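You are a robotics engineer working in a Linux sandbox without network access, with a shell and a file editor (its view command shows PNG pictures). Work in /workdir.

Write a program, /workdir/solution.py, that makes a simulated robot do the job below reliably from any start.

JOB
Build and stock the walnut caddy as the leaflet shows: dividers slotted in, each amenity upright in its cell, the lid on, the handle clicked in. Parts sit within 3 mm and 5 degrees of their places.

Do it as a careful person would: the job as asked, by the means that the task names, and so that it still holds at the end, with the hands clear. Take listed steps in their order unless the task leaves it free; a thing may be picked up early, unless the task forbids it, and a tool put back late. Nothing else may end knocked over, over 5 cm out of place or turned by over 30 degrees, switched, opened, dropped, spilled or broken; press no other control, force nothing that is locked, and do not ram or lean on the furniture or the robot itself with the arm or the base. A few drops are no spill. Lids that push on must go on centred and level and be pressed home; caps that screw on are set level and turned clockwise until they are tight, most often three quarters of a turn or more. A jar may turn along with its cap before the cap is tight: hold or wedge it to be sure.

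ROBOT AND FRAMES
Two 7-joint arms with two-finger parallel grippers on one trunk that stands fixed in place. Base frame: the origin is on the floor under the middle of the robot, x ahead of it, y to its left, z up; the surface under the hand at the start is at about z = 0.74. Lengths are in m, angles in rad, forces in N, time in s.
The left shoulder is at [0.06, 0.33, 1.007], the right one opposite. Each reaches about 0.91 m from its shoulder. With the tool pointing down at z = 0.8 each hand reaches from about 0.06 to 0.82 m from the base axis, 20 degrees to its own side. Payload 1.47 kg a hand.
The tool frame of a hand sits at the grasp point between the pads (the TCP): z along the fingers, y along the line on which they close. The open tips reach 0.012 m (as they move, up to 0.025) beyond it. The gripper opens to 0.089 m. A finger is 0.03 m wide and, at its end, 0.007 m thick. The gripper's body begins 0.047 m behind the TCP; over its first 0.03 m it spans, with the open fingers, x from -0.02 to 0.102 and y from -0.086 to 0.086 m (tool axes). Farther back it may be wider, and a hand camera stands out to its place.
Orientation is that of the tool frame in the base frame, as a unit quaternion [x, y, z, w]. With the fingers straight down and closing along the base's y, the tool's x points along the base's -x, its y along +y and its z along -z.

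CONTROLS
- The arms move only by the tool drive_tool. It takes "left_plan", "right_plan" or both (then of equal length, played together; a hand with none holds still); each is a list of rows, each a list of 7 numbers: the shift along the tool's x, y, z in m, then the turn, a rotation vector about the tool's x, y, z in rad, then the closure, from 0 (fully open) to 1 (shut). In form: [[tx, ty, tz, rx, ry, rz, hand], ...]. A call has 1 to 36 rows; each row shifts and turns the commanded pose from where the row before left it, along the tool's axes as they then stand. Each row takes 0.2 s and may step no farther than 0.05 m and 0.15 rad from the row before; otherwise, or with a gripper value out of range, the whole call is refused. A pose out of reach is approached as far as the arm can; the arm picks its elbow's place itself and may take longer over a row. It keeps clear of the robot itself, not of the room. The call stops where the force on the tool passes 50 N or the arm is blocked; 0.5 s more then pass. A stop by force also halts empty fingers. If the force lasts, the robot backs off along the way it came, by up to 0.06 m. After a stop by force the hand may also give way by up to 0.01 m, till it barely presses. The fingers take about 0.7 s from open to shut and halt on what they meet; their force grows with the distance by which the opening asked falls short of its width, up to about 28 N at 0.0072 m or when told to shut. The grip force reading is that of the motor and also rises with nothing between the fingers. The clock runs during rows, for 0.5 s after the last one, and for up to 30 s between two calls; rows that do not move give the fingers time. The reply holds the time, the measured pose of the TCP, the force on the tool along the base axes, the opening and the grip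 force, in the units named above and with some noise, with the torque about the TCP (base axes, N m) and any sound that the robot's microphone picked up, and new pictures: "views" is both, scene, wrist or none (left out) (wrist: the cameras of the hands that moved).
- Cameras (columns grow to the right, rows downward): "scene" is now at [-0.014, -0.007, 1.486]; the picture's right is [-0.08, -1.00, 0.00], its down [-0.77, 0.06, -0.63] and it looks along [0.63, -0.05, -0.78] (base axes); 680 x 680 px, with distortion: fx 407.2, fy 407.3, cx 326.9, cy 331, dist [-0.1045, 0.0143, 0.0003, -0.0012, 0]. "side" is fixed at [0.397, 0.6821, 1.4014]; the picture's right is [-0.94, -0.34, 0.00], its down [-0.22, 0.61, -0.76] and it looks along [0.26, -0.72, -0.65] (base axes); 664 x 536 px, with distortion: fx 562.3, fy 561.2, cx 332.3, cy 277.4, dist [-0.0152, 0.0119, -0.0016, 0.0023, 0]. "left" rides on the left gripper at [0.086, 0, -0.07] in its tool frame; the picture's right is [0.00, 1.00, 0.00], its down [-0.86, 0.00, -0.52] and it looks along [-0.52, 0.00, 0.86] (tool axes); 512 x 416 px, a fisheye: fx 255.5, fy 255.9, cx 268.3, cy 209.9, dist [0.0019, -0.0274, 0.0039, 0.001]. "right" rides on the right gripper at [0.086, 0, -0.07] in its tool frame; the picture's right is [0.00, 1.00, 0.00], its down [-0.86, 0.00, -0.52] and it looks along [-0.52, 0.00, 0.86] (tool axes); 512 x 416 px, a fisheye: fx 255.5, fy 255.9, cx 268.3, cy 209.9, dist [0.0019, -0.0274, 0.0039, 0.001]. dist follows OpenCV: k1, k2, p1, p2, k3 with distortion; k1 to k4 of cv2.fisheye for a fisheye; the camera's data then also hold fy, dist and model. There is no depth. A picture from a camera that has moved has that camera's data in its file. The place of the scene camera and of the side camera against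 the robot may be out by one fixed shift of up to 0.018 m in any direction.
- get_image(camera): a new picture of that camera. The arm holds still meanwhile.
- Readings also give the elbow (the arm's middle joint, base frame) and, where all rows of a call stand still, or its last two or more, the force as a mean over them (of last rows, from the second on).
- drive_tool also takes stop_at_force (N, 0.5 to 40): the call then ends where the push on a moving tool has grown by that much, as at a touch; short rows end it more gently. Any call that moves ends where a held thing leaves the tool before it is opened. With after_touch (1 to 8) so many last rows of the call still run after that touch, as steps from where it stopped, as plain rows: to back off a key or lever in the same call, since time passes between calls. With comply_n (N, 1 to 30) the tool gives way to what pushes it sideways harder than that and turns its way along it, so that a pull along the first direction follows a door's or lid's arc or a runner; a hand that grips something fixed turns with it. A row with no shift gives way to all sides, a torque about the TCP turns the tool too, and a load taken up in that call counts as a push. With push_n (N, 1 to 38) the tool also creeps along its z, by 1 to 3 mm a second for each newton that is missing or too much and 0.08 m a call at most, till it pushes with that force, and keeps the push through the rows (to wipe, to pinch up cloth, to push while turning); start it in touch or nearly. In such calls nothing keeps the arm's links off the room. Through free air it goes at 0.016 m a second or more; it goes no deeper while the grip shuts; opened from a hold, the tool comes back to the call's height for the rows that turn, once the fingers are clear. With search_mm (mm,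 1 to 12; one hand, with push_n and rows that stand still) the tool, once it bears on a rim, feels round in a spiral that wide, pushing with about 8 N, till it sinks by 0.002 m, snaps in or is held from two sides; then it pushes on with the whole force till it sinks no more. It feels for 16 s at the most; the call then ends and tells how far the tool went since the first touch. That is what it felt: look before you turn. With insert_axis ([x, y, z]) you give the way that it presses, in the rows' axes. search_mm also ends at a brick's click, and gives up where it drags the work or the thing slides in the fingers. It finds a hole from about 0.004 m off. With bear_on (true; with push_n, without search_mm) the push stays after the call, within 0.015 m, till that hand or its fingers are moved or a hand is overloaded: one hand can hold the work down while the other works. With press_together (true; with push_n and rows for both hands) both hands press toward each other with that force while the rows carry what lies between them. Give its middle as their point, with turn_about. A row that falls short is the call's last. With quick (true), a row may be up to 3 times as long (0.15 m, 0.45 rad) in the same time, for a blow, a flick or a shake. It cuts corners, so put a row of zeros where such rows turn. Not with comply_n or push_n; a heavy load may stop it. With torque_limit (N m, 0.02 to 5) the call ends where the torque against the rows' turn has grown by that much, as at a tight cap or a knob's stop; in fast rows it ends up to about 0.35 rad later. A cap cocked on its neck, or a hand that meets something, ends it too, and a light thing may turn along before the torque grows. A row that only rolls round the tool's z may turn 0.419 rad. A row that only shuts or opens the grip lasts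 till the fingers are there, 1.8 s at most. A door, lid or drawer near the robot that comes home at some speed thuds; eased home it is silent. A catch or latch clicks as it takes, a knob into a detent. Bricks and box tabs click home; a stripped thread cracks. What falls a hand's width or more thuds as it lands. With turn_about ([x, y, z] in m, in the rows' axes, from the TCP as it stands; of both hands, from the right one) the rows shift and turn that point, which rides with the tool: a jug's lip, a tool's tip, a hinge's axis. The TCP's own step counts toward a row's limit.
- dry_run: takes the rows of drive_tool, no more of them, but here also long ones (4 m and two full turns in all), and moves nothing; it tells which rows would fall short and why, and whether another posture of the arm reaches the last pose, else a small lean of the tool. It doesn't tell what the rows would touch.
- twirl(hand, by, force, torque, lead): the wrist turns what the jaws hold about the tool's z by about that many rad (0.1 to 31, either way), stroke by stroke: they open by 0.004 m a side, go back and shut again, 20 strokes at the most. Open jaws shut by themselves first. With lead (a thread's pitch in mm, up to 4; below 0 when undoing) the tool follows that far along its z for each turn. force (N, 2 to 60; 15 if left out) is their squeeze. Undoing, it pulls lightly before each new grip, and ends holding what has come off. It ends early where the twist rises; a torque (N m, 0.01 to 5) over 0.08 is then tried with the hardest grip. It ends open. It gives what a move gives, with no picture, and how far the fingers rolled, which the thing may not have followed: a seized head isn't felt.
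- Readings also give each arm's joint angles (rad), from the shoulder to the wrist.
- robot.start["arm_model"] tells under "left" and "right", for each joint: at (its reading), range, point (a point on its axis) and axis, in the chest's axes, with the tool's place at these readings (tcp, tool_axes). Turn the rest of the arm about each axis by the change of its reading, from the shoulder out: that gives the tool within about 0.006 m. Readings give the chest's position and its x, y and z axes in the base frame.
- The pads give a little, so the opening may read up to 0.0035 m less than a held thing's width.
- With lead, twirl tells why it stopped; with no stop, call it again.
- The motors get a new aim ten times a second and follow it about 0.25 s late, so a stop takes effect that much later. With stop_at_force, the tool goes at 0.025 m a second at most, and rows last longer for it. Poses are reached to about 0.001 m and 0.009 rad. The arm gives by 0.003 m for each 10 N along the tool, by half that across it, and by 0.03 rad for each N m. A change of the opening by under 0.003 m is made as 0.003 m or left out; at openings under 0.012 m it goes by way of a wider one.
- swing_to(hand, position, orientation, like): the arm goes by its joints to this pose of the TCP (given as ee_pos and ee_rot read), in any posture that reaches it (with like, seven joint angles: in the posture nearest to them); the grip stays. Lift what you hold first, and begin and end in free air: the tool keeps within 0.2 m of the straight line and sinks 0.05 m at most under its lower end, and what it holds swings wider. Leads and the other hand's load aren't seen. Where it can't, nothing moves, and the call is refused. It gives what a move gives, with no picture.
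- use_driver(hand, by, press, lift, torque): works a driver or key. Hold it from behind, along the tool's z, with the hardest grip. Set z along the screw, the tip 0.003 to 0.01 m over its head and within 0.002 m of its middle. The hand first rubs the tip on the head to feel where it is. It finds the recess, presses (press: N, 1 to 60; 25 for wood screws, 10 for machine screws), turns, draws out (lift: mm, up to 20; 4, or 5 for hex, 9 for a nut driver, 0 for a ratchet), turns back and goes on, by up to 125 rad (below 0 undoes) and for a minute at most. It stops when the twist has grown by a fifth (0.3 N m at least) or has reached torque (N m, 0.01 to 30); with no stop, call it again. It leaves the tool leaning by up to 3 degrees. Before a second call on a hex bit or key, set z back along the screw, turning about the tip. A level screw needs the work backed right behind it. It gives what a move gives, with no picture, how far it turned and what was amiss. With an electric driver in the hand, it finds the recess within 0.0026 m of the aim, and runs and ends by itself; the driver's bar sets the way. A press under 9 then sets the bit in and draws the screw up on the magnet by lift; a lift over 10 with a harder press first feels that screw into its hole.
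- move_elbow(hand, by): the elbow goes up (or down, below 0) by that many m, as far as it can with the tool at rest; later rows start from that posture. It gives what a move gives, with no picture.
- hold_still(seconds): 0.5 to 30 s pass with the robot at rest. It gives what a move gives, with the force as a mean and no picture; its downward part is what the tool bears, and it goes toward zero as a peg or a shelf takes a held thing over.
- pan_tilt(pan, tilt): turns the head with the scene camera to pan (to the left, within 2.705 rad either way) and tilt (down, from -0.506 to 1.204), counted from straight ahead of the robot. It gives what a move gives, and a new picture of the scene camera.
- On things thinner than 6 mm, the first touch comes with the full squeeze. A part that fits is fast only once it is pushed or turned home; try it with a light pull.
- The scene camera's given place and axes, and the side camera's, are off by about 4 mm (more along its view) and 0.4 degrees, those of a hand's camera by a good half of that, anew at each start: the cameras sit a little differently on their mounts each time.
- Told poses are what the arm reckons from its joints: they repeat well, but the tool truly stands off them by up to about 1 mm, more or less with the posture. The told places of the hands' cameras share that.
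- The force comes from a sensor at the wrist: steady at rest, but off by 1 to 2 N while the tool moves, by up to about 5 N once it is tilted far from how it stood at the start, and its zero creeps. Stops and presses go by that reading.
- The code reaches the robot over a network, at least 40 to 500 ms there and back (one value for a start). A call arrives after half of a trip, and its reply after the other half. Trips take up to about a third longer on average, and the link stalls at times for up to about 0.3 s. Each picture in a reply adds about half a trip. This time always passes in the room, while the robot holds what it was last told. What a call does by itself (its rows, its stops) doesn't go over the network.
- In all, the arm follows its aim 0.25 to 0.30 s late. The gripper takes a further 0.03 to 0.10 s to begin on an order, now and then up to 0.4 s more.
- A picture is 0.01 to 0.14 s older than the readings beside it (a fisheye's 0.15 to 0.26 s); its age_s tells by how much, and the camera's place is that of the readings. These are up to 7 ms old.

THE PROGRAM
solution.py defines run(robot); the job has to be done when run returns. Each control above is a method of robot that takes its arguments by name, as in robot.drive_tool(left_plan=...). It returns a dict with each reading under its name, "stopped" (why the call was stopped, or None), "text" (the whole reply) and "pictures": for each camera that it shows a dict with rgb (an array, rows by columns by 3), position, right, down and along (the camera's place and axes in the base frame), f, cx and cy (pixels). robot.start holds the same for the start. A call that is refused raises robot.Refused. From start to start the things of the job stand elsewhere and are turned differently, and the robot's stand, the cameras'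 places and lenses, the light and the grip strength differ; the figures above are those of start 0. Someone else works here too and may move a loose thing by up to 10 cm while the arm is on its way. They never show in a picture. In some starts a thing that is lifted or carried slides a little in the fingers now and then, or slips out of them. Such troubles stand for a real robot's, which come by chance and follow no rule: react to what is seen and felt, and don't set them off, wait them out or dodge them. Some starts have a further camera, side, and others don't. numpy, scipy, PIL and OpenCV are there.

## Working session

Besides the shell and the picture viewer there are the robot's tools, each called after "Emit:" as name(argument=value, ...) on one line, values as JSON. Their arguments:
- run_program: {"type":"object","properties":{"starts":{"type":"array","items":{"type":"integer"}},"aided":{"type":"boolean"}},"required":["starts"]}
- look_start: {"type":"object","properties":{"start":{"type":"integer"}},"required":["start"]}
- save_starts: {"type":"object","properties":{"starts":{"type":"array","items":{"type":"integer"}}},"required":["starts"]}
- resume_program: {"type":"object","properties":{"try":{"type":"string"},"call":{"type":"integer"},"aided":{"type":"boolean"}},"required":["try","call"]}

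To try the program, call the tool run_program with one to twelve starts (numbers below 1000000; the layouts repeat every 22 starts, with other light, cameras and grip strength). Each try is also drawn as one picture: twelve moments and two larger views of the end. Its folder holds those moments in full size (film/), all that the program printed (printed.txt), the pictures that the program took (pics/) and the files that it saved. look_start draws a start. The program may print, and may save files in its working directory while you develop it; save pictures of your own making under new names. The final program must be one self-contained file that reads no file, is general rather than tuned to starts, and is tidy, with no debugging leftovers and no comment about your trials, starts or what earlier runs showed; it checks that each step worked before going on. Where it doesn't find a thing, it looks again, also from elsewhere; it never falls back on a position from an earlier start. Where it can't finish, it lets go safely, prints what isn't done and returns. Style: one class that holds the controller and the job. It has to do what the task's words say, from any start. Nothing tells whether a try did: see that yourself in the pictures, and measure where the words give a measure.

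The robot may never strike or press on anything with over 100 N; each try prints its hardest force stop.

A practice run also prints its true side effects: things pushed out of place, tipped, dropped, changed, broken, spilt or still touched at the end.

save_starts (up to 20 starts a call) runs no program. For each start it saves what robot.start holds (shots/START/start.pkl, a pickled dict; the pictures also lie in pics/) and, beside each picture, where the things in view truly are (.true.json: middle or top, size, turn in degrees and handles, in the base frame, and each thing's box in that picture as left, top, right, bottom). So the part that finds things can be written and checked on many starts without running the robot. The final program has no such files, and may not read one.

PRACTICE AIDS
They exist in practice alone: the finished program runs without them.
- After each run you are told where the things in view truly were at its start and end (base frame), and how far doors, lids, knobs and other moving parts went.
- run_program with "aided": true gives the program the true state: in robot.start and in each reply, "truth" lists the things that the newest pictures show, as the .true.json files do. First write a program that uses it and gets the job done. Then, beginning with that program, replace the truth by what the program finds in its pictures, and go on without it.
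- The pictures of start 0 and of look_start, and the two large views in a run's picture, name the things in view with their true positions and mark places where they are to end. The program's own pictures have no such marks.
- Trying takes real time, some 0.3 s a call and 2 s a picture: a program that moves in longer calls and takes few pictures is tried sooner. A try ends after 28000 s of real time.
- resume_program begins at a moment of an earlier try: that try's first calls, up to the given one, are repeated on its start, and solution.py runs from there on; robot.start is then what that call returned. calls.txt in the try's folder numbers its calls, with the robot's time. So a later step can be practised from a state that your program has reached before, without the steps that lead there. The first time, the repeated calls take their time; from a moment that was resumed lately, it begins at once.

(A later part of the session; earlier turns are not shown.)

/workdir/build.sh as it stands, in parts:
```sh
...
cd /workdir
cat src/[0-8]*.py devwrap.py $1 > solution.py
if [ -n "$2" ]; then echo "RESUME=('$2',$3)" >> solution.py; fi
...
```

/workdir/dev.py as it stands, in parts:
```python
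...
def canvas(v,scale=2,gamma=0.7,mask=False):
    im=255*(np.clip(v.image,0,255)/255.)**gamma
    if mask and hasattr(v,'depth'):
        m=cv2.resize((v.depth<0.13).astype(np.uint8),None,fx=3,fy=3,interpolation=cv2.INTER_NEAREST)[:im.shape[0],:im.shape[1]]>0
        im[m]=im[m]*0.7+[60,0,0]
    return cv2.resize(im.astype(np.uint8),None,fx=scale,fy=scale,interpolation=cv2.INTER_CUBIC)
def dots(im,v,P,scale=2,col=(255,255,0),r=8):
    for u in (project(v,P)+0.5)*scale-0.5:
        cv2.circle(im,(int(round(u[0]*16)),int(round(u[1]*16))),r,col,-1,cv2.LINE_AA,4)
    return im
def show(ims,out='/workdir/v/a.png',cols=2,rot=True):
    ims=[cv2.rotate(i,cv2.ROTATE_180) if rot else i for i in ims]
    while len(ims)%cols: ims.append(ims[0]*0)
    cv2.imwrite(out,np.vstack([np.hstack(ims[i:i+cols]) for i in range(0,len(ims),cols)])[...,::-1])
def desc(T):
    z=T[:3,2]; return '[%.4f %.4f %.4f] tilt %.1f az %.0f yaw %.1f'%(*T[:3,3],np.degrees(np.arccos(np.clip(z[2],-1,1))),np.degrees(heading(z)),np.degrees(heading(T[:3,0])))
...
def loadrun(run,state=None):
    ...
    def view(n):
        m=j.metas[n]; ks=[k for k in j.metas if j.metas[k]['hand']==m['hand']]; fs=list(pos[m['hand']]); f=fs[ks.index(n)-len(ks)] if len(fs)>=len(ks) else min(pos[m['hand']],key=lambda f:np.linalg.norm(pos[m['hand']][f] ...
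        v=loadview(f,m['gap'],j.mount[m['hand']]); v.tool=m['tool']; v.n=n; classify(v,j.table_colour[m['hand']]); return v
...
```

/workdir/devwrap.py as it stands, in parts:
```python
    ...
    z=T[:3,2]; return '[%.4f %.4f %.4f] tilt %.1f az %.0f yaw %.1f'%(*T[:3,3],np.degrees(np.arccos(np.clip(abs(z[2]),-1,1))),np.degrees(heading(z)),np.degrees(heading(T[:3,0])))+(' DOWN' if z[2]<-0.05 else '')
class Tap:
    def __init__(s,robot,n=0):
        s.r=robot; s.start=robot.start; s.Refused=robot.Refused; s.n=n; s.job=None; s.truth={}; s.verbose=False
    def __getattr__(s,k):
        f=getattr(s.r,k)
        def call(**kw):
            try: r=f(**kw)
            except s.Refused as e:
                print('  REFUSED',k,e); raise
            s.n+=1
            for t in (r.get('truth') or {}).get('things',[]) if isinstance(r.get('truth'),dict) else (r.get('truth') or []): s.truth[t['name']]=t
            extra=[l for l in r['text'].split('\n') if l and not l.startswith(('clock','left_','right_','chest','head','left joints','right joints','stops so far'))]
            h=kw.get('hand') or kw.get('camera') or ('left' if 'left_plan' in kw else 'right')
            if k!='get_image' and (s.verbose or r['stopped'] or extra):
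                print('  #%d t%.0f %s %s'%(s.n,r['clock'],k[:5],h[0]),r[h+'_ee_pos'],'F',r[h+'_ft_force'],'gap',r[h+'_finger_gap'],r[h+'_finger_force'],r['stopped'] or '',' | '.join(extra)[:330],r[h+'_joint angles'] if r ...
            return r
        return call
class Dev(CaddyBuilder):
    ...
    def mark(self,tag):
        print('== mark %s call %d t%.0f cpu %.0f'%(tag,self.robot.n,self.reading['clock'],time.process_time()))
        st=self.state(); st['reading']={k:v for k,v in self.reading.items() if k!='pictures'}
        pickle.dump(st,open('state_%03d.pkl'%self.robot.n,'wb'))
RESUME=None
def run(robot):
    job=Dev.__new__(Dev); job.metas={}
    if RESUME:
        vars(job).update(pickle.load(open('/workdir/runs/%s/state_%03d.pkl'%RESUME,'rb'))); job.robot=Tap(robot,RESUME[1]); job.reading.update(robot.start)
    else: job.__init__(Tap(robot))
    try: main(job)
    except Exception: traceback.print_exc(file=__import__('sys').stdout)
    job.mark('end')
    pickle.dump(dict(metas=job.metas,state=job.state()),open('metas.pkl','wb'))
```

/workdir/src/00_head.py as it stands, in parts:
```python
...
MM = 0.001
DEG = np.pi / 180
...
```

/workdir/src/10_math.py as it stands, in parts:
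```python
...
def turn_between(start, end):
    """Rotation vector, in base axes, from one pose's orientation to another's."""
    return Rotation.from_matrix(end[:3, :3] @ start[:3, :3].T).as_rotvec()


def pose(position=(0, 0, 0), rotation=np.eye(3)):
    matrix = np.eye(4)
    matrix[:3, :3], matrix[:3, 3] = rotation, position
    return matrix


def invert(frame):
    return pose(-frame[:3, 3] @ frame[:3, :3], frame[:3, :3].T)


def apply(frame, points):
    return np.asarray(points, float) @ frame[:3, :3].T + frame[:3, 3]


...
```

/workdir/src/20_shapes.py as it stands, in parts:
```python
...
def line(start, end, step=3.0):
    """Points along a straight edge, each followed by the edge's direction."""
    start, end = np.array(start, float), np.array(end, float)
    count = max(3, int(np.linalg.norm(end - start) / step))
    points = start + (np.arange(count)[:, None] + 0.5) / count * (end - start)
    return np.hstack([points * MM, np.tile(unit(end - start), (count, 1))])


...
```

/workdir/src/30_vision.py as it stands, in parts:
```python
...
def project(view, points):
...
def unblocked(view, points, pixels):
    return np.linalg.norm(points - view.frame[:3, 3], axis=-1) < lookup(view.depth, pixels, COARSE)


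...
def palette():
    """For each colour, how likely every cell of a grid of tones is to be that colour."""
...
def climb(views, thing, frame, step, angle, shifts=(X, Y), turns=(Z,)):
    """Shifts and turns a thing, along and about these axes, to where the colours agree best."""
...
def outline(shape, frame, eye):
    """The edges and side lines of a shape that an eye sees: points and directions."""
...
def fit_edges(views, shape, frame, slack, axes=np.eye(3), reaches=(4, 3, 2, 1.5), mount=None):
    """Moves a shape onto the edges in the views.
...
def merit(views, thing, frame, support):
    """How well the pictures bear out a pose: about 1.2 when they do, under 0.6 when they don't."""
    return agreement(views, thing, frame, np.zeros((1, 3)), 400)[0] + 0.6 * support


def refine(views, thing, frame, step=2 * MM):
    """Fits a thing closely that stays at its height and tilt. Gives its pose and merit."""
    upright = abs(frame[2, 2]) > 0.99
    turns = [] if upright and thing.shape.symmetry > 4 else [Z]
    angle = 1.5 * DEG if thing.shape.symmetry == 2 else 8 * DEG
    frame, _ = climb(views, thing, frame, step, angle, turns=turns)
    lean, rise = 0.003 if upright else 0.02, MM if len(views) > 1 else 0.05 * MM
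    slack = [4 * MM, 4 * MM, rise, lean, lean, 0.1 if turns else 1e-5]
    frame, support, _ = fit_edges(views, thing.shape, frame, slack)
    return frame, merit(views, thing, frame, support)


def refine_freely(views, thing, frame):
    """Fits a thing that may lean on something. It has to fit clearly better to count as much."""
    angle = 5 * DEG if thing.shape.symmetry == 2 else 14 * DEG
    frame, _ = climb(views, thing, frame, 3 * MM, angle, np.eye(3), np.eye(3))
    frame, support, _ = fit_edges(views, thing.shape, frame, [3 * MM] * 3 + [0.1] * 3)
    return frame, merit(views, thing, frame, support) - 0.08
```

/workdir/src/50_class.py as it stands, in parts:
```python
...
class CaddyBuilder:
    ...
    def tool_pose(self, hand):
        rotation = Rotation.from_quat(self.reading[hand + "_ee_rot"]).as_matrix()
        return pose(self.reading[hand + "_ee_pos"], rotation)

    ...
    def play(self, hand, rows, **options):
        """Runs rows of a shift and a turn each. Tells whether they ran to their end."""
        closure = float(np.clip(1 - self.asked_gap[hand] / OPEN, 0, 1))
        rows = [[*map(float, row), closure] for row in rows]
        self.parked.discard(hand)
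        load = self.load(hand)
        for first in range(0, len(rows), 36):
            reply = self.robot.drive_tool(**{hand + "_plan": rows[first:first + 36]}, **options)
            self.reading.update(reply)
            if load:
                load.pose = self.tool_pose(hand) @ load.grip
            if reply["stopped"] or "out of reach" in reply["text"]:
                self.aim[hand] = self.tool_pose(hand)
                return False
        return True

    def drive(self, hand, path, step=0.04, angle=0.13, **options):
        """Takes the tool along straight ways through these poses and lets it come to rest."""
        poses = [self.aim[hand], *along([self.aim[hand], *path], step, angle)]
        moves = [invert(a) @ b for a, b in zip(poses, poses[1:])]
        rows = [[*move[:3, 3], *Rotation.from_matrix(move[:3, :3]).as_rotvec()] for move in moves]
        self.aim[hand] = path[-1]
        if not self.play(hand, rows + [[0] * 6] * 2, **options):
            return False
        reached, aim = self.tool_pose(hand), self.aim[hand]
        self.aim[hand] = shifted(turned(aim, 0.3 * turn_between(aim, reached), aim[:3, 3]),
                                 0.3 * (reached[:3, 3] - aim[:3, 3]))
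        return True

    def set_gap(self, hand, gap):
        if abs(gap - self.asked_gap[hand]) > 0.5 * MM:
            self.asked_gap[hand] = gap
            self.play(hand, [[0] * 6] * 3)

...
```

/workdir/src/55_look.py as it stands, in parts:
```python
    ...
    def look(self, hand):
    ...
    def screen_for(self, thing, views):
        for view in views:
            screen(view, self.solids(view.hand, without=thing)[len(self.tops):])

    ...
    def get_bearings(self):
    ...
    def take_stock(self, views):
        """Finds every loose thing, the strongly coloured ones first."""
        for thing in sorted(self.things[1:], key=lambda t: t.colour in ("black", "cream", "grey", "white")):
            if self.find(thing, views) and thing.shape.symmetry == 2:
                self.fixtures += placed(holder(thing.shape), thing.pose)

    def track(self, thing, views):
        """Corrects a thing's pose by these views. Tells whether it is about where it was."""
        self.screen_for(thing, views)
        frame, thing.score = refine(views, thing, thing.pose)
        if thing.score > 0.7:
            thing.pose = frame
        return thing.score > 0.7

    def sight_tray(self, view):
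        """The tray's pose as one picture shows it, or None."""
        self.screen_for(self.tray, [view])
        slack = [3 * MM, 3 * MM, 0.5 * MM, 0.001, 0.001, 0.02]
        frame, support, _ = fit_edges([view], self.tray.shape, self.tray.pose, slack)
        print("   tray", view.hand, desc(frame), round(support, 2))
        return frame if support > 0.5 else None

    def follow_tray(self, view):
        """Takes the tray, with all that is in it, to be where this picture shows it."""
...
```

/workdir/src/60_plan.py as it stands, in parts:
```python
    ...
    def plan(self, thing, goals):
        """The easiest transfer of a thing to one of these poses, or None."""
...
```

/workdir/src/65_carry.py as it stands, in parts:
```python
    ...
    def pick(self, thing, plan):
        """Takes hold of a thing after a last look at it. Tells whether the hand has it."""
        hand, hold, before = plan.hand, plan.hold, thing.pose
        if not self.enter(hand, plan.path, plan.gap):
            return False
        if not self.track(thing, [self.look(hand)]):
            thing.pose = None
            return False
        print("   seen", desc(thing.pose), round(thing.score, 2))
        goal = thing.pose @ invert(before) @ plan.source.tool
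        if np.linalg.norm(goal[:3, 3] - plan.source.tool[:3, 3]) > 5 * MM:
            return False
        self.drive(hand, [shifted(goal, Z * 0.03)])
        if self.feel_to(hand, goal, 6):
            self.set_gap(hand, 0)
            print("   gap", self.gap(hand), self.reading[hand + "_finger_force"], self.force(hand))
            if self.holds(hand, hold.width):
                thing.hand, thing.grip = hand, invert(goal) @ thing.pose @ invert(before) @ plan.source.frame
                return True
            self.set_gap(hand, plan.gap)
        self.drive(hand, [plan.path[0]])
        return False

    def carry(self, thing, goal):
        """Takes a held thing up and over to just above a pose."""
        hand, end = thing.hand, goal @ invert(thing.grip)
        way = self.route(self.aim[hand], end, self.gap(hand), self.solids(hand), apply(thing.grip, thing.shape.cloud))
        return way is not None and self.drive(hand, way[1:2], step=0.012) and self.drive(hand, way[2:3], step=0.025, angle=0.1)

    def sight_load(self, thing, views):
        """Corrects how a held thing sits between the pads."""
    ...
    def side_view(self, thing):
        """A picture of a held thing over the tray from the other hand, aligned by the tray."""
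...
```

Emit:
run_program(starts=[4,9,11])

```text
start 4: the program ran to its end; ended at 150 s after 60 calls; force stops 0; side effects: none; picture: runs/010_start4/film.png
truly, at the start (base frame, m): long divider middle [0.68, 0.135, 0.767], turned -90.0 degrees; long divider middle [0.718, 0.135, 0.767], turned -90.0 degrees; short divider middle [0.605, 0.445, 0.767], turned 0.0 degrees; short divider middle [0.605, 0.4, 0.767], turned 0.0 degrees; short divider middle [0.605, 0.355, 0.767], turned 0.0 degrees; mouth rinse middle [0.731, -0.199, 0.798], turned -1.0 degrees; hair balm middle [0.659, -0.034, 0.798], turned -11.0 degrees; bath foam middle [0.628, -0.172, 0.798], turned -51.0 degrees; hand cream middle [0.725, -0.118, 0.798], turned 100.0 degrees; sewing kit carton middle [0.569, -0.172, 0.785], turned -97.0 degrees; shoe sponge carton middle [0.65, -0.1, 0.785], turned -92.0 degrees; cotton buds carton middle [0.569, -0.1, 0.785], turned -87.0 degrees; shaving foam carton middle [0.691, 0.293, 0.785], turned 175.0 degrees; face scrub pot middle [0.511, -0.014, 0.775], turned -9.0 degrees; body butter pot middle [0.404, -0.173, 0.763], turned -62.0 degrees; foot soak pot middle [0.569, -0.028, 0.775], turned -90.0 degrees
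truly, at the end (base frame, m): long divider middle [0.68, 0.135, 0.767], turned -90.0 degrees; long divider middle [0.718, 0.135, 0.767], turned -90.0 degrees; short divider middle [0.605, 0.445, 0.767], turned 0.0 degrees; short divider middle [0.605, 0.4, 0.767], turned 0.0 degrees; short divider middle [0.605, 0.355, 0.767], turned 0.0 degrees; mouth rinse middle [0.731, -0.199, 0.798], turned -1.0 degrees; hair balm middle [0.659, -0.034, 0.798], turned -11.0 degrees; bath foam middle [0.628, -0.172, 0.798], turned -51.0 degrees; hand cream middle [0.725, -0.118, 0.798], turned 100.0 degrees; sewing kit carton middle [0.569, -0.172, 0.785], turned -97.0 degrees; shoe sponge carton middle [0.65, -0.1, 0.785], turned -92.0 degrees; cotton buds carton middle [0.569, -0.1, 0.785], turned -87.0 degrees; shaving foam carton middle [0.691, 0.293, 0.785], turned 175.0 degrees; face scrub pot middle [0.511, -0.014, 0.775], turned -9.0 degrees; body butter pot middle [0.404, -0.173, 0.763], turned -62.0 degrees; foot soak pot middle [0.569, -0.028, 0.775], turned -90.0 degrees
tray [0.5578 0.1553 0.7515] tilt 0.0 az 74 yaw -0.0 {'left': array([-0.0001,  0.0002, -0.0018,  0.0006,  0.002 ,  0.0032]), 'right': array([ 0.0018, -0.0001, -0.0059, -0.0044, -0.0011, -0.0012])}
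long divider 1.24 [0.7180 0.1352 0.7521] tilt 0.0 az -67 yaw 90.1
long divider 1.23 [0.6799 0.1351 0.7522] tilt 0.0 az 180 yaw 90.0
short divider 1.22 [0.6051 0.3553 0.7521] tilt 0.1 az -112 yaw -0.1
short divider 1.01 [0.6046 0.4449 0.7512] tilt 0.1 az 44 yaw 0.0
short divider 0.98 [0.6050 0.3998 0.7520] tilt 0.1 az -88 yaw -0.0
handle 1.01 [0.7552 0.3346 0.7599] tilt 0.1 az -71 yaw 90.2
mouth rinse 1.18 [0.7311 -0.1991 0.7524] tilt 0.1 az 139 yaw 0.0
hair balm 1.11 [0.6596 -0.0350 0.7518] tilt 0.1 az 170 yaw 0.0
bath foam 1.07 [0.6280 -0.1720 0.7525] tilt 0.0 az 110 yaw 0.0
hand cream 0.67 None
sewing kit 1.13 [0.5692 -0.1717 0.7514] tilt 0.1 az 132 yaw 84.4
shoe sponge 0.93 [0.6507 -0.1001 0.7511] tilt 0.1 az 138 yaw -2.3
cotton buds 1.25 [0.5694 -0.1015 0.7513] tilt 0.1 az 106 yaw 3.0
shaving foam 1.34 [0.6917 0.2944 0.7506] tilt 0.1 az -120 yaw -5.9
face scrub 1.13 [0.5107 -0.0137 0.7515] tilt 0.1 az 39 yaw -0.0
body butter 1.21 [0.4037 -0.1732 0.7397] tilt 0.0 az 109 yaw 0.0
foot soak 1.03 [0.5691 -0.0291 0.7512] tilt 0.1 az 61 yaw -0.0
cream jar 0.93 [0.5120 -0.0950 0.7515] tilt 0.0 az -40 yaw 0.0
lid 1.21 [0.4095 0.2672 0.7392] tilt 0.0 az -44 yaw 0.0
== mark stock call 55 t106 cpu 48
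  #56 t139 drive r [0.4352, 0.0577, 1.0294] F [0.1, -0.5, -0.2] gap 0.089 0.0   
  #57 t144 swing r [0.4001, -0.4201, 1.0301] F [0.2, 0.1, -0.3] gap 0.089 0.1   
  #58 t149 drive l [0.7171, 0.1351, 0.8482] F [-0.2, 0.3, 0.1] gap 0.0259 0.1   
   seen [0.7177 0.1423 0.7521] tilt 0.0 az -45 yaw 90.0 1.05
False
Traceback (most recent call last):
  File "solution.py", line 1401, in run
    try: main(job)
         ~~~~^^^^^
  File "solution.py", line 1415, in main
    print(j.pick(t,p)); v=j.look(h); j.sight_load(t,[v])
                                     ~~~~~~~~~~~~^^^^^^^
  File "solution.py", line 1335, in sight_load
    here = self.tool_pose(thing.hand)
  File "solution.py", line 919, in tool_pose
    rotation = Rotation.from_quat(self.reading[hand + "_ee_rot"]).as_matrix()
                                               ~~~~~^~~~~~~~~~~
TypeError: unsupported operand type(s) for +: 'NoneType' and 'str'
== mark end call 60 t149 cpu 48

start 9: the program ran to its end; ended at 162 s after 69 calls; force stops 0; side effects: caddy long is still touched; picture: runs/010_start9/film.png
truly, at the start (base frame, m): long divider middle [0.68, 0.035, 0.767], turned -90.0 degrees; long divider middle [0.718, 0.035, 0.767], turned -90.0 degrees; short divider middle [0.605, 0.345, 0.767], turned 0.0 degrees; short divider middle [0.605, 0.3, 0.767], turned 0.0 degrees; short divider middle [0.605, 0.255, 0.767], turned 0.0 degrees; mouth rinse middle [0.759, -0.287, 0.798], turned 115.0 degrees; hair balm middle [0.731, -0.128, 0.798], turned -95.0 degrees; bath foam middle [0.684, -0.279, 0.798], turned 9.0 degrees; hand cream middle [0.755, -0.196, 0.798], turned 0.0 degrees; sewing kit carton middle [0.585, -0.303, 0.785], turned 178.0 degrees; shoe sponge carton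 middle [0.631, -0.209, 0.785], turned -43.0 degrees; cotton buds carton middle [0.569, -0.2, 0.785], turned -87.0 degrees; shaving foam carton middle [0.65, -0.128, 0.785], turned -82.0 degrees; face scrub pot middle [0.464, -0.221, 0.775], turned 30.0 degrees; body butter pot middle [0.404, -0.091, 0.763], turned 111.0 degrees; foot soak pot middle [0.569, -0.128, 0.775], turned -90.0 degrees
truly, at the end (base frame, m): long divider middle [0.532, 0.053, 0.826], turned -90.0 degrees; long divider middle [0.718, 0.035, 0.767], turned -90.0 degrees; short divider middle [0.605, 0.345, 0.767], turned 0.0 degrees; short divider middle [0.605, 0.3, 0.767], turned 0.0 degrees; short divider middle [0.605, 0.255, 0.767], turned 0.0 degrees; mouth rinse middle [0.759, -0.287, 0.798], turned 115.0 degrees; hair balm middle [0.731, -0.128, 0.798], turned -95.0 degrees; bath foam middle [0.684, -0.279, 0.798], turned 9.0 degrees; hand cream middle [0.755, -0.196, 0.798], turned 0.0 degrees; sewing kit carton middle [0.585, -0.303, 0.785], turned 178.0 degrees; shoe sponge carton middle [0.631, -0.209, 0.785], turned -43.0 degrees; cotton buds carton middle [0.569, -0.2, 0.785], turned -87.0 degrees; shaving foam carton middle [0.65, -0.128, 0.785], turned -82.0 degrees; face scrub pot middle [0.464, -0.221, 0.775], turned 30.0 degrees; body butter pot middle [0.404, -0.091, 0.763], turned 111.0 degrees; foot soak pot middle [0.569, -0.128, 0.775], turned -90.0 degrees
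r 1.27 [0.6799 0.0347 0.7516] tilt 0.0 az -96 yaw 90.0
long divider 1.24 [0.7178 0.0345 0.7516] tilt 0.1 az -17 yaw 90.1
short divider 1.25 [0.6047 0.2553 0.7515] tilt 0.0 az -148 yaw -0.2
short divider 1.08 [0.6048 0.3000 0.7516] tilt 0.1 az 139 yaw -0.1
short divider 1.13 [0.6046 0.3475 0.7503] tilt 4.7 az -73 yaw 0.0
handle 1.06 [0.7552 0.2350 0.7594] tilt 0.1 az -100 yaw 90.2
mouth rinse 1.28 [0.7594 -0.2883 0.7518] tilt 0.1 az 99 yaw 0.0
hair balm 1.22 [0.7322 -0.1302 0.7511] tilt 0.0 az 17 yaw -0.0
bath foam 1.09 [0.6839 -0.2801 0.7518] tilt 0.0 az 124 yaw 0.0
hand cream 1.09 [0.7549 -0.1970 0.7518] tilt 0.1 az 180 yaw 0.0
sewing kit 1.22 [0.5847 -0.3038 0.7508] tilt 0.1 az 145 yaw -2.0
shoe sponge 0.97 [0.6312 -0.2101 0.7508] tilt 0.1 az 97 yaw 46.9
cotton buds 1.31 [0.5691 -0.2012 0.7509] tilt 0.1 az 99 yaw 93.6
shaving foam 1.38 [0.6502 -0.1298 0.7509] tilt 0.1 az 92 yaw 97.6
face scrub 1.28 [0.4641 -0.2213 0.7519] tilt 0.1 az 66 yaw -0.0
body butter 1.29 [0.4033 -0.0918 0.7388] tilt 0.1 az 43 yaw -0.0
foot soak 1.19 [0.5691 -0.1293 0.7508] tilt 0.2 az 82 yaw -0.0
cream jar 1.08 [0.4218 -0.2866 0.7387] tilt 0.0 az 94 yaw 0.0
lid 1.26 [0.4558 0.2358 0.7514] tilt 0.0 az -69 yaw 0.0
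== mark stock call 55 t102 cpu 43
  #56 t135 drive r [0.4767, 0.0136, 1.0298] F [0.5, 0.1, 0.1] gap 0.0888 0.2   
  #57 t140 swing r [0.4, -0.4205, 1.03] F [0.2, 0.0, 0.1] gap 0.0888 0.1   
  #58 t145 drive l [0.6806, 0.0342, 0.8506] F [0.5, 0.2, 0.1] gap 0.026 0.0   
   seen [0.6797 0.0372 0.7516] tilt 0.0 az -80 yaw 90.0 1.16
  #60 t147 drive l [0.6808, 0.0376, 0.8205] F [0.1, 0.1, 0.1] gap 0.026 0.0   
  #61 t149 drive l [0.6802, 0.0372, 0.7911] F [0.1, 0.0, 0.2] gap 0.026 0.0   
  #62 t151 drive l [0.6803, 0.0372, 0.7913] F [0.4, 0.0, 0.2] gap 0.004 25.8   
   gap 0.004 25.8 [0.4 0.  0.2]
True
   load 1 shift [-2.8714  0.2579 -0.2404] turn [ 0.566  -0.9618  0.0594] 0.45 0.87
  #64 t154 drive l [0.6804, 0.0373, 0.8504] F [0.1, 0.2, -0.2] gap 0.004 25.9   
  #65 t156 drive l [0.5321, 0.0547, 0.85] F [0.5, 0.0, 0.1] gap 0.004 25.9   
True
   tray left [0.5577 0.0550 0.7516] tilt 0.0 az -80 yaw -0.0 0.87
   load 1 shift [-1.4761  0.3637 -0.0486] turn [-0.9829 -0.5316  0.0387] 0.63 1.0
   tray right [0.5583 0.0545 0.7513] tilt 0.0 az -36 yaw -0.0 0.82
   load 2 shift [-0.4724 -0.0653  2.1793] turn [1.2932 0.3276 0.0586] 0.69 1.07
   load 1 shift [1.763  0.0279 2.1957] turn [ 0.1312  0.2133 -0.0937] 0.73 0.99
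== mark over call 69 t161 cpu 44
== mark end call 69 t161 cpu 44

start 11: the program ran to its end; ended at 155 s after 66 calls; force stops 0; side effects: caddy long is still touched; picture: runs/010_start11/film.png
truly, at the start (base frame, m): long divider middle [0.68, -0.065, 0.767], turned -90.0 degrees; long divider middle [0.718, -0.065, 0.767], turned -90.0 degrees; short divider middle [0.605, 0.245, 0.767], turned 0.0 degrees; short divider middle [0.605, 0.2, 0.767], turned 0.0 degrees; short divider middle [0.605, 0.155, 0.767], turned 0.0 degrees; mouth rinse middle [0.715, -0.399, 0.798], turned -91.0 degrees; hair balm middle [0.697, 0.108, 0.798], turned 180.0 degrees; bath foam middle [0.65, -0.372, 0.798], turned -80.0 degrees; hand cream middle [0.731, -0.3, 0.798], turned -65.0 degrees; sewing kit carton middle [0.569, -0.372, 0.785], turned -97.0 degrees; shoe sponge carton middle [0.642, -0.292, 0.785], turned -106.0 degrees; cotton buds carton middle [0.569, -0.3, 0.785], turned -87.0 degrees; shaving foam carton middle [0.721, -0.229, 0.785], turned 83.0 degrees; face scrub pot middle [0.413, -0.365, 0.763], turned 67.0 degrees; body butter pot middle [0.394, -0.201, 0.763], turned -94.0 degrees; foot soak pot middle [0.569, -0.228, 0.775], turned -90.0 degrees
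truly, at the end (base frame, m): long divider middle [0.68, -0.065, 0.767], turned -90.0 degrees; long divider middle [0.532, -0.044, 0.827], turned -90.0 degrees; short divider middle [0.605, 0.245, 0.767], turned 0.0 degrees; short divider middle [0.605, 0.2, 0.767], turned 0.0 degrees; short divider middle [0.605, 0.155, 0.767], turned 0.0 degrees; mouth rinse middle [0.715, -0.399, 0.798], turned -91.0 degrees; hair balm middle [0.697, 0.108, 0.798], turned 180.0 degrees; bath foam middle [0.65, -0.372, 0.798], turned -80.0 degrees; hand cream middle [0.731, -0.3, 0.798], turned -65.0 degrees; sewing kit carton middle [0.569, -0.372, 0.785], turned -97.0 degrees; shoe sponge carton middle [0.642, -0.292, 0.785], turned -106.0 degrees; cotton buds carton middle [0.569, -0.3, 0.785], turned -87.0 degrees; shaving foam carton middle [0.721, -0.229, 0.785], turned 83.0 degrees; face scrub pot middle [0.413, -0.365, 0.763], turned 67.0 degrees; body butter pot middle [0.394, -0.201, 0.763], turned -94.0 degrees; foot soak pot middle [0.569, -0.228, 0.775], turned -90.0 degrees
 0.0006, -0.0007,  0.0009, -0.0033,  0.0018,  0.0001]), 'right': array([ 0.0004,  0.001 , -0.0081, -0.0035,  0.0049,  0.0047])}
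long divider 1.19 [0.7175 -0.0632 0.7529] tilt 0.1 az -16 yaw 90.2
long divider 1.19 [0.6798 -0.0637 0.7528] tilt 0.1 az -168 yaw 90.2
short divider 1.23 [0.6047 0.1561 0.7530] tilt 0.1 az -83 yaw 0.1
short divider 1.0 [0.6041 0.2004 0.7537] tilt 0.0 az -59 yaw 0.2
short divider 1.17 [0.6025 0.2461 0.7534] tilt 0.0 az 113 yaw 0.2
handle 1.04 [0.7550 0.1362 0.7607] tilt 0.1 az -77 yaw 90.4
mouth rinse 1.19 [0.7165 -0.3994 0.7526] tilt 0.1 az 133 yaw 0.0
hair balm 1.19 [0.6976 0.1110 0.7518] tilt 0.0 az -126 yaw -0.0
bath foam 1.11 [0.6507 -0.3715 0.7530] tilt 0.1 az 140 yaw 0.0
hand cream 1.07 [0.7313 -0.2988 0.7537] tilt 0.1 az 179 yaw 0.0
sewing kit 1.09 [0.5694 -0.3710 0.7520] tilt 0.1 az 177 yaw -6.3
shoe sponge 0.84 [0.6427 -0.2913 0.7522] tilt 0.1 az 150 yaw 75.3
cotton buds 1.19 [0.5688 -0.2988 0.7528] tilt 0.0 az 152 yaw 93.1
shaving foam 1.3 [0.7219 -0.2282 0.7521] tilt 0.1 az 139 yaw -6.6
face scrub 1.15 [0.4129 -0.3658 0.7403] tilt 0.0 az 89 yaw -0.0
body butter 1.21 [0.3934 -0.2011 0.7400] tilt 0.0 az 68 yaw -0.0
foot soak 1.06 [0.5694 -0.2282 0.7516] tilt 0.1 az 110 yaw 0.0
cream jar 1.01 [0.4993 -0.3343 0.7528] tilt 0.0 az 175 yaw 0.0
lid 1.13 [0.3869 0.0903 0.7406] tilt 0.0 az -54 yaw 0.0
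== mark stock call 54 t98 cpu 45
  #55 t134 drive r [0.7175, -0.07, 0.8495] F [0.3, 0.5, 0.0] gap 0.026 0.1   
   seen [0.7170 -0.0652 0.7529] tilt 0.1 az -42 yaw 90.1 0.99
  #57 t136 drive r [0.7171, -0.0717, 0.8207] F [0.7, 0.6, -0.2] gap 0.026 0.0   
  #58 t139 drive r [0.717, -0.0718, 0.7896] F [0.8, 0.2, -0.2] gap 0.026 0.1   
  #59 t140 drive r [0.717, -0.0718, 0.7897] F [0.8, 0.3, -0.2] gap 0.0041 26.0   
   gap 0.0041 26.0 [ 0.8  0.3 -0.2]
True
   load 1 shift [-1.4004  0.1007 -2.0394] turn [-0.7784  0.813  -0.0796] 0.62 0.92
  #61 t143 drive r [0.717, -0.0717, 0.8499] F [0.9, 0.8, -0.4] gap 0.0041 25.9   
  #62 t146 drive r [0.5304, -0.0512, 0.8495] F [0.9, 0.7, -0.6] gap 0.0041 25.8   
True
   tray right [0.5570 -0.0435 0.7533] tilt 0.0 az 144 yaw 0.3 0.83
   load 1 shift [-1.2974  0.1647 -2.2288] turn [-0.8139  1.0424 -0.1109] 0.62 0.96
   tray left [0.5582 -0.0445 0.7528] tilt 0.0 az 53 yaw 0.1 0.78
   load 2 shift [2.806  0.0356 0.1799] turn [-0.9706  0.0074 -0.1684] 0.65 1.06
   load 1 shift [2.9298 0.0504 0.1156] turn [-0.2649 -0.0571  0.0902] 0.68 1.02
== mark over call 66 t155 cpu 46
== mark end call 66 t155 cpu 46
```

```bash
cd /workdir && cat >> dev.py <<'E'
def crop(j,v,t,frame=None,r=(40,40),s=5,pal=None,over=True,at=None,gamma=0.7):
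    frame=t.pose if frame is None else frame
    u=project(v,apply(frame,t.shape.middle if at is None else at)); j.screen_for(t,[v]); im=canvas(v,s,gamma)
    if pal: im=cv2.resize(np.uint8(255*np.dstack([palette()[c][v.cells] for c in pal]).clip(0,1)),None,fx=s,fy=s,interpolation=cv2.INTER_NEAREST)
    if over:
        p,_=outline(t.shape,frame,v.frame[:3,3]); dots(im,v,p[unblocked(v,p,project(v,p))],s,r=14,col=(255,0,255))
    im=cv2.getRectSubPix(im,(2*r[0]*s,2*r[1]*s),(float(u[0]*s),float(u[1]*s)))
    im=cv2.rotate(im,cv2.ROTATE_180); cv2.putText(im,str(v.n),(5,20),0,0.7,(0,255,255),2); return im
def at_view(j,n):
    """set the job's things as they were believed at picture n"""
    for t,(p,h,g) in zip(j.things,j.metas[n]['things']): t.pose,t.hand,t.grip=p,h,g
    return j.view(n)
E
cat > t.py <<'E'
from dev import *
j=loadrun('010_start9')
t=j.dividers[0]; v=j.view(69); seen=j.sight_tray(v); v.frame=j.tray.pose@invert(seen)@v.frame
g=j.sight_load(t,[v]); F=j.tool_pose('left')@g; print(desc(F),desc(t.pose),desc(v.frame))
show([crop(j,v,t,F,(170,110),5,over=False),crop(j,v,t,F,(170,110),5)],cols=1,rot=False)
E
python t.py
```

```text
   tray right [0.5583 0.0545 0.7513] tilt 0.0 az -36 yaw -0.0 0.82
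   load 1 shift [1.763  0.0279 2.1957] turn [ 0.1312  0.2133 -0.0937] 0.73 0.99
[0.5323 0.0527 0.8104] tilt 0.3 az 122 yaw 90.1 [0.5321 0.0547 0.8124] tilt 0.0 az 168 yaw 90.0 [0.3240 -0.1549 0.9703] tilt 108.6 az 45 yaw 135.1
```

View /workdir/v/a.png

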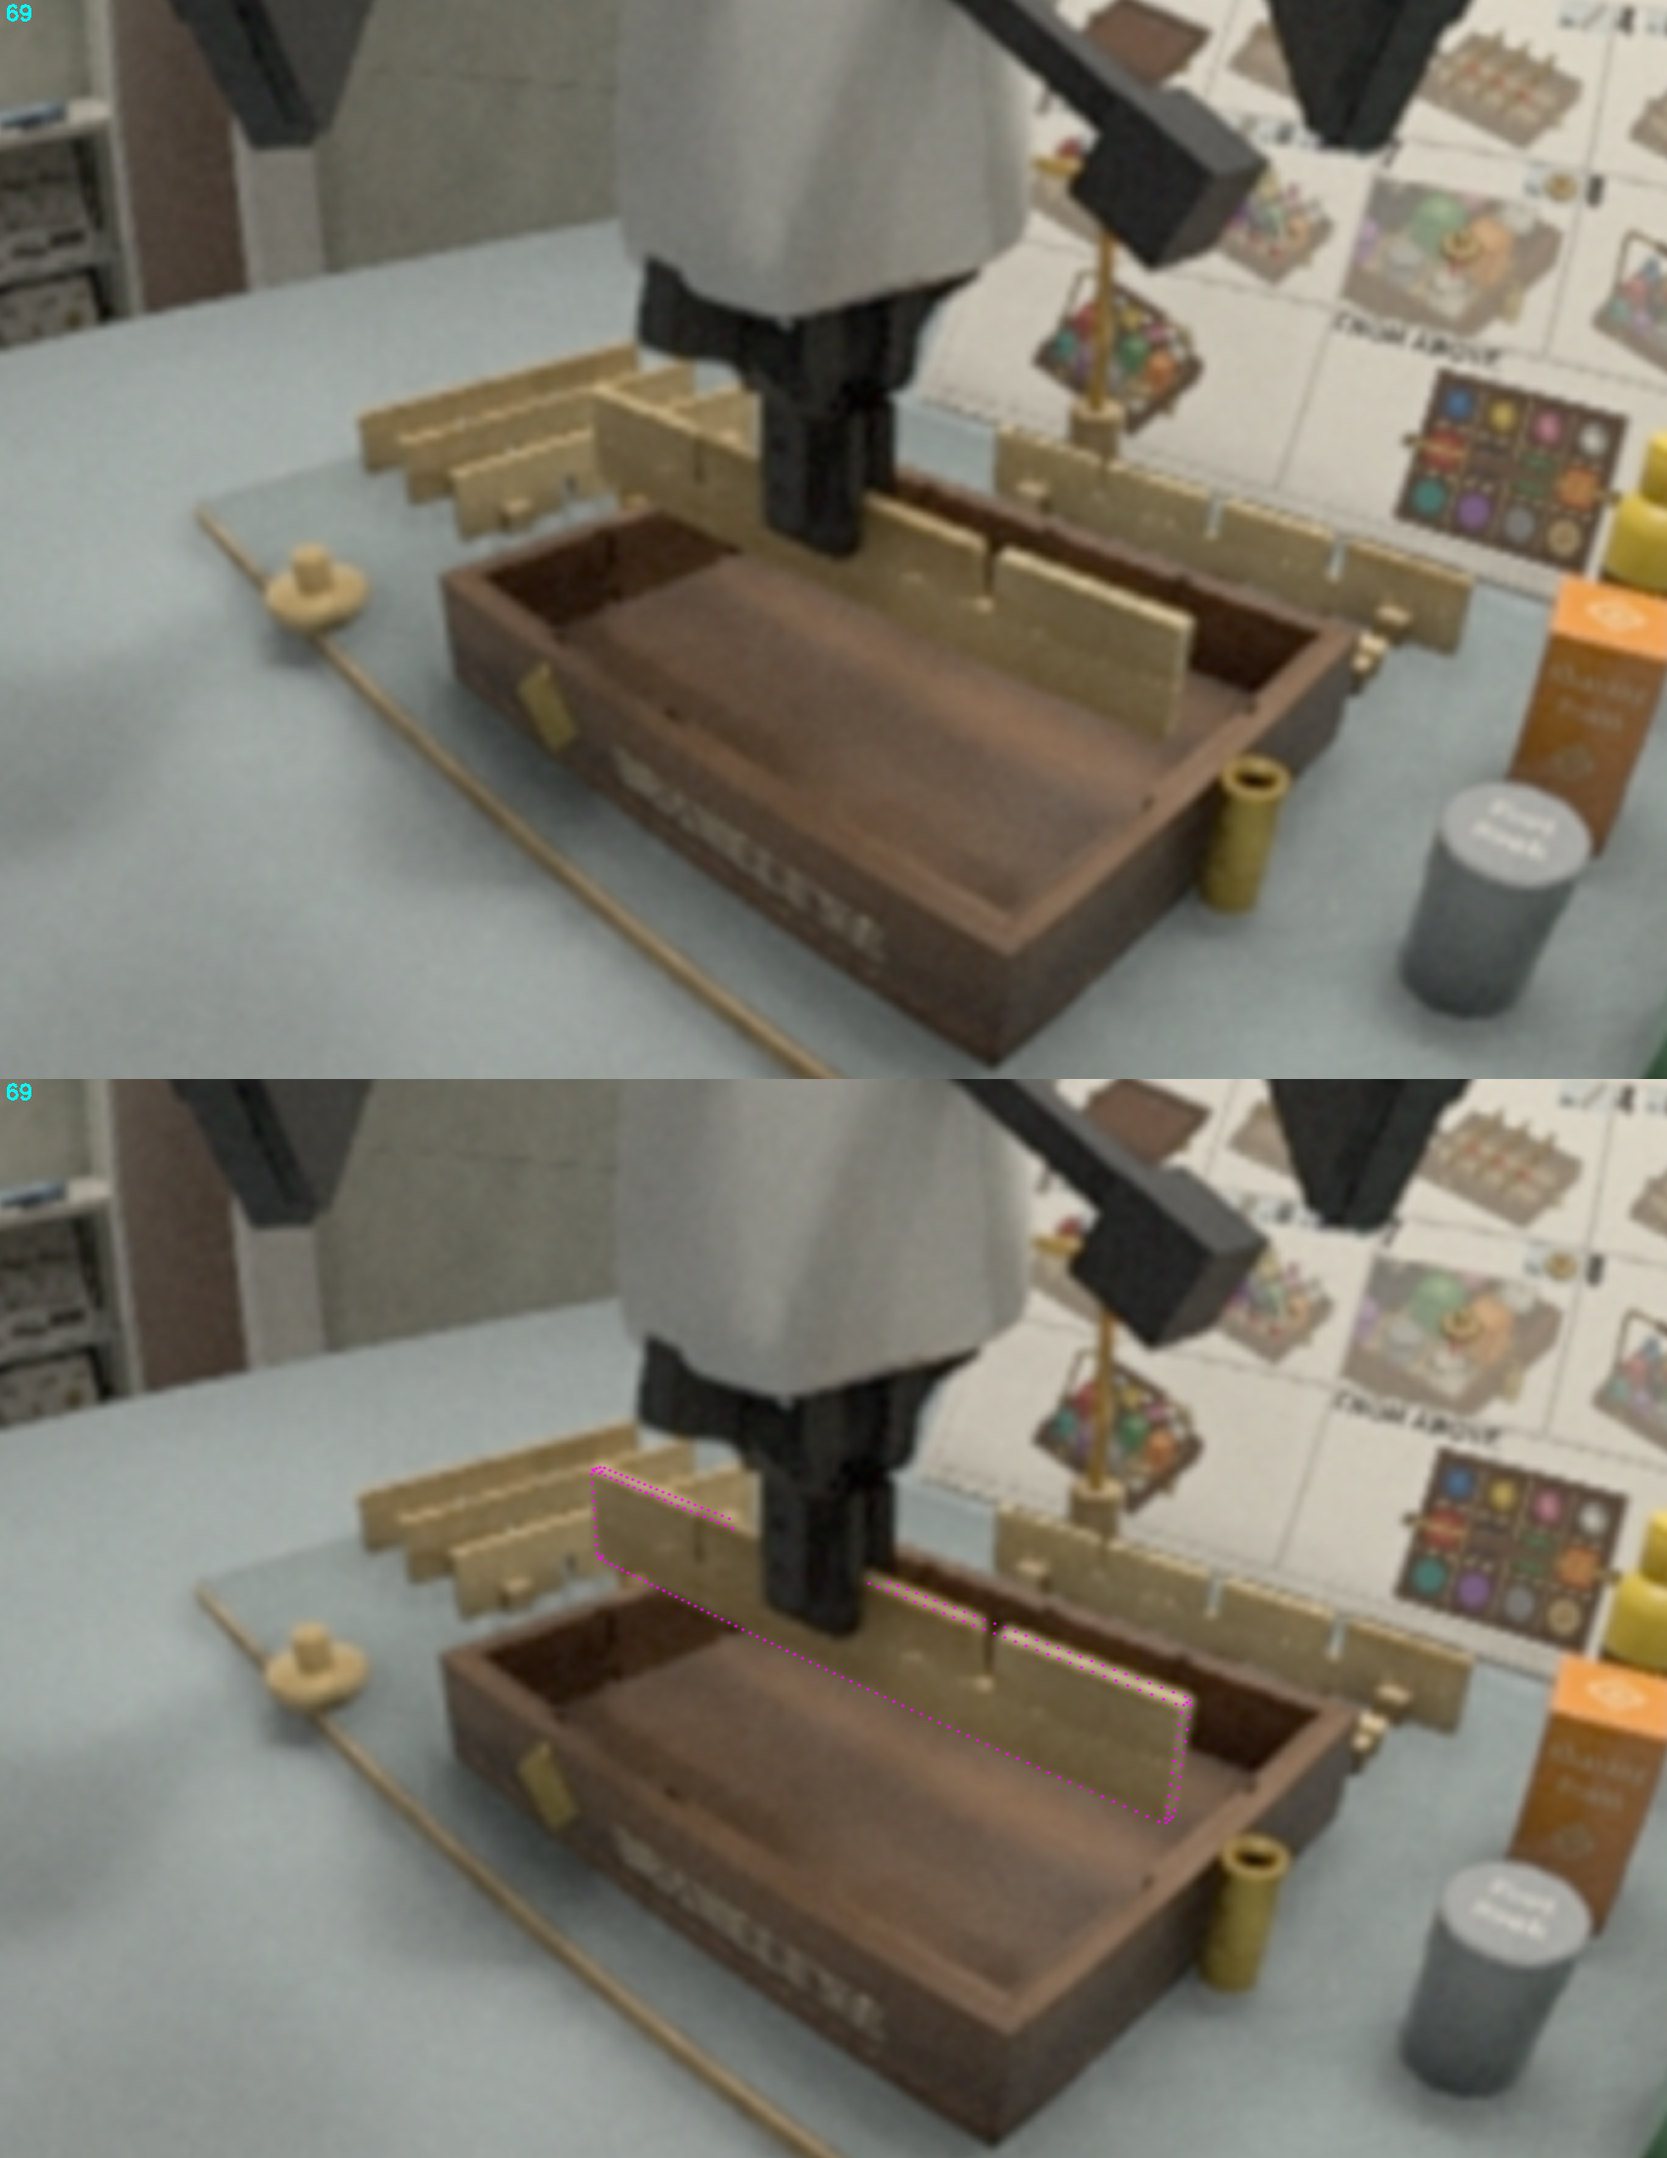

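```bash
cd /workdir && python - <<'E'
p='src/30_vision.py'; s=open(p).read()
old=s[s.index("def refine(views"):s.index("def refine_freely")]
new='''def is_round_upright(shape, frame):
    return shape.symmetry > 4 and abs(frame[2, 2]) > 0.99


def settle(views, thing, frame):
    """Fits a thing to the edges that stays at its height and tilt. Gives its pose and merit."""
    lean, rise = 0.003 if abs(frame[2, 2]) > 0.99 else 0.02, MM if len(views) > 1 else 0.05 * MM
    slack = [4 * MM, 4 * MM, rise, lean, lean, 1e-5 if is_round_upright(thing.shape, frame) else 0.1]
    frame, support, _ = fit_edges(views, thing.shape, frame, slack)
    return frame, merit(views, thing, frame, support)


def refine(views, thing, frame):
    """Like settle, for a thing that may be some way off."""
    turns = [] if is_round_upright(thing.shape, frame) else [Z]
    angle = 1.5 * DEG if thing.shape.symmetry == 2 else 8 * DEG
    return settle(views, thing, climb(views, thing, frame, 2 * MM, angle, turns=turns)[0])


'''
s=s.replace(old,new)
open(p,'w').write(s)
p='src/55_look.py'; s=open(p).read()
s=s.replace("""        frame, thing.score = refine(views, thing, thing.pose)
""","""        near, far = settle(views, thing, thing.pose), refine(views, thing, thing.pose)
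        frame, thing.score = far if far[1] > near[1] + 0.05 else near
""")
s=s.replace("print(","log(")
open(p,'w').write(s)
p='src/20_shapes.py'; s=open(p).read()
s=s.replace("count = max(3, int(np.linalg.norm(end - start) / step))","count = max(6, int(np.linalg.norm(end - start) / step))")
open(p,'w').write(s)
p='src/50_class.py'; s=open(p).read()
old=s[s.index("        if not self.play(hand, rows + [[0] * 6] * 2, **options):"):s.index("    def set_gap")]
s=s.replace(old,"""        return self.play(hand, rows + [[0] * 6] * 2, **options)

""")
s=s.replace("""        self.aim[hand] = self.tool_pose(hand)
        self.parked.discard(hand)
        return np.linalg.norm(self.aim[hand][:3, 3] - goal[:3, 3]) < 0.02""","""        self.parked.discard(hand)
        arrived = not self.reading["stopped"] and np.linalg.norm((self.tool_pose(hand) - goal)[:3, 3]) < 3 * MM
        self.aim[hand] = goal if arrived else self.tool_pose(hand)
        return arrived""")
open(p,'w').write(s)
p='src/65_carry.py'; s=open(p).read()
s=s.replace("print(","log(").replace("invert(goal) @ thing.pose @ invert(before) @ plan.source.frame","invert(self.tool_pose(hand)) @ thing.pose @ invert(before) @ plan.source.frame")
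open(p,'w').write(s)
p='devwrap.py'; s=open(p).read()
s=s.replace("class Tap:","""LOG=open('log.txt','w')
def log(*a):
    print(*a,file=LOG); LOG.flush()
def say(*a):
    print(*a); log(*a)
class Tap:""")
s=s.replace("print('  REFUSED'","log('  REFUSED'").replace("print('  #%d","log('  #%d").replace("print('== mark","log('== mark")
s=s.replace("r[h+'_ee_pos'],'F'","r[h+'_ee_pos'],s.err(h,r,k),'F'")
s=s.replace("    def __getattr__(s,k):","""    def err(s,h,r,k):
        if k!='drive_tool': return ''
        T=pose(r[h+'_ee_pos'],Rotation.from_quat(r[h+'_ee_rot']).as_matrix()); a=s.job.aim[h]
        return 'e[%.1f %.1f %.1f|%.0f %.0f %.0f]'%(*(T-a)[:3,3]*1000,*turn_between(a,T)*1000)
    def __getattr__(s,k):""")
s=s.replace("s.verbose=False","s.verbose=True").replace("    try: main(job)","    job.robot.job=job\n    try: main(job)").replace("job.mark('end')","log('== end',job.robot.n,job.reading['clock'],time.process_time())")
open(p,'w').write(s)
E
echo "log=print" >> dev.py
cat > m2.py <<'E'
def main(j):
    if not RESUME:
        views=j.get_bearings()
        log('tray',desc(j.tray.pose),j.mount)
        j.take_stock(views)
        for t in j.things[1:]: log(t.name,round(t.score,2),desc(t.pose))
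        j.mark('stock')
    t=j.dividers[0]; goal=j.tray.pose@t.place
    p=j.plan(t,[goal]); h=p.hand
    log(j.pick(t,p)); v=j.look(h); j.sight_load(t,[v])
    log(j.carry(t,p.target.frame))
    v=j.look(h); j.follow_tray(v); j.sight_load(t,[v])
    s=j.side_view(t); j.sight_load(t,[v]+s); t.grip=j.sight_load(t,s)
    j.target=p.target.frame
    j.mark('over')
E
./build.sh m2.py
```

```text
built
```

Emit:
run_program(starts=[9])

```text
start 9: the program ran to its end; ended at 161 s after 69 calls; force stops 0; side effects: caddy long is still touched; picture: runs/011_start9/film.png
truly, at the start (base frame, m): long divider middle [0.68, 0.035, 0.767], turned -90.0 degrees; long divider middle [0.718, 0.035, 0.767], turned -90.0 degrees; short divider middle [0.605, 0.345, 0.767], turned 0.0 degrees; short divider middle [0.605, 0.3, 0.767], turned 0.0 degrees; short divider middle [0.605, 0.255, 0.767], turned 0.0 degrees; mouth rinse middle [0.759, -0.287, 0.798], turned 115.0 degrees; hair balm middle [0.731, -0.128, 0.798], turned -95.0 degrees; bath foam middle [0.684, -0.279, 0.798], turned 9.0 degrees; hand cream middle [0.755, -0.196, 0.798], turned 0.0 degrees; sewing kit carton middle [0.585, -0.303, 0.785], turned 178.0 degrees; shoe sponge carton middle [0.631, -0.209, 0.785], turned -43.0 degrees; cotton buds carton middle [0.569, -0.2, 0.785], turned -87.0 degrees; shaving foam carton middle [0.65, -0.128, 0.785], turned -82.0 degrees; face scrub pot middle [0.464, -0.221, 0.775], turned 30.0 degrees; body butter pot middle [0.404, -0.091, 0.763], turned 111.0 degrees; foot soak pot middle [0.569, -0.128, 0.775], turned -90.0 degrees
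truly, at the end (base frame, m): long divider middle [0.532, 0.054, 0.827], turned -90.0 degrees; long divider middle [0.718, 0.035, 0.767], turned -90.0 degrees; short divider middle [0.605, 0.345, 0.767], turned 0.0 degrees; short divider middle [0.605, 0.3, 0.767], turned 0.0 degrees; short divider middle [0.605, 0.255, 0.767], turned 0.0 degrees; mouth rinse middle [0.759, -0.287, 0.798], turned 115.0 degrees; hair balm middle [0.731, -0.128, 0.798], turned -95.0 degrees; bath foam middle [0.684, -0.279, 0.798], turned 9.0 degrees; hand cream middle [0.755, -0.196, 0.798], turned 0.0 degrees; sewing kit carton middle [0.585, -0.303, 0.785], turned 178.0 degrees; shoe sponge carton middle [0.631, -0.209, 0.785], turned -43.0 degrees; cotton buds carton middle [0.569, -0.2, 0.785], turned -87.0 degrees; shaving foam carton middle [0.65, -0.128, 0.785], turned -82.0 degrees; face scrub pot middle [0.464, -0.221, 0.775], turned 30.0 degrees; body butter pot middle [0.404, -0.091, 0.763], turned 111.0 degrees; foot soak pot middle [0.569, -0.128, 0.775], turned -90.0 degrees
```

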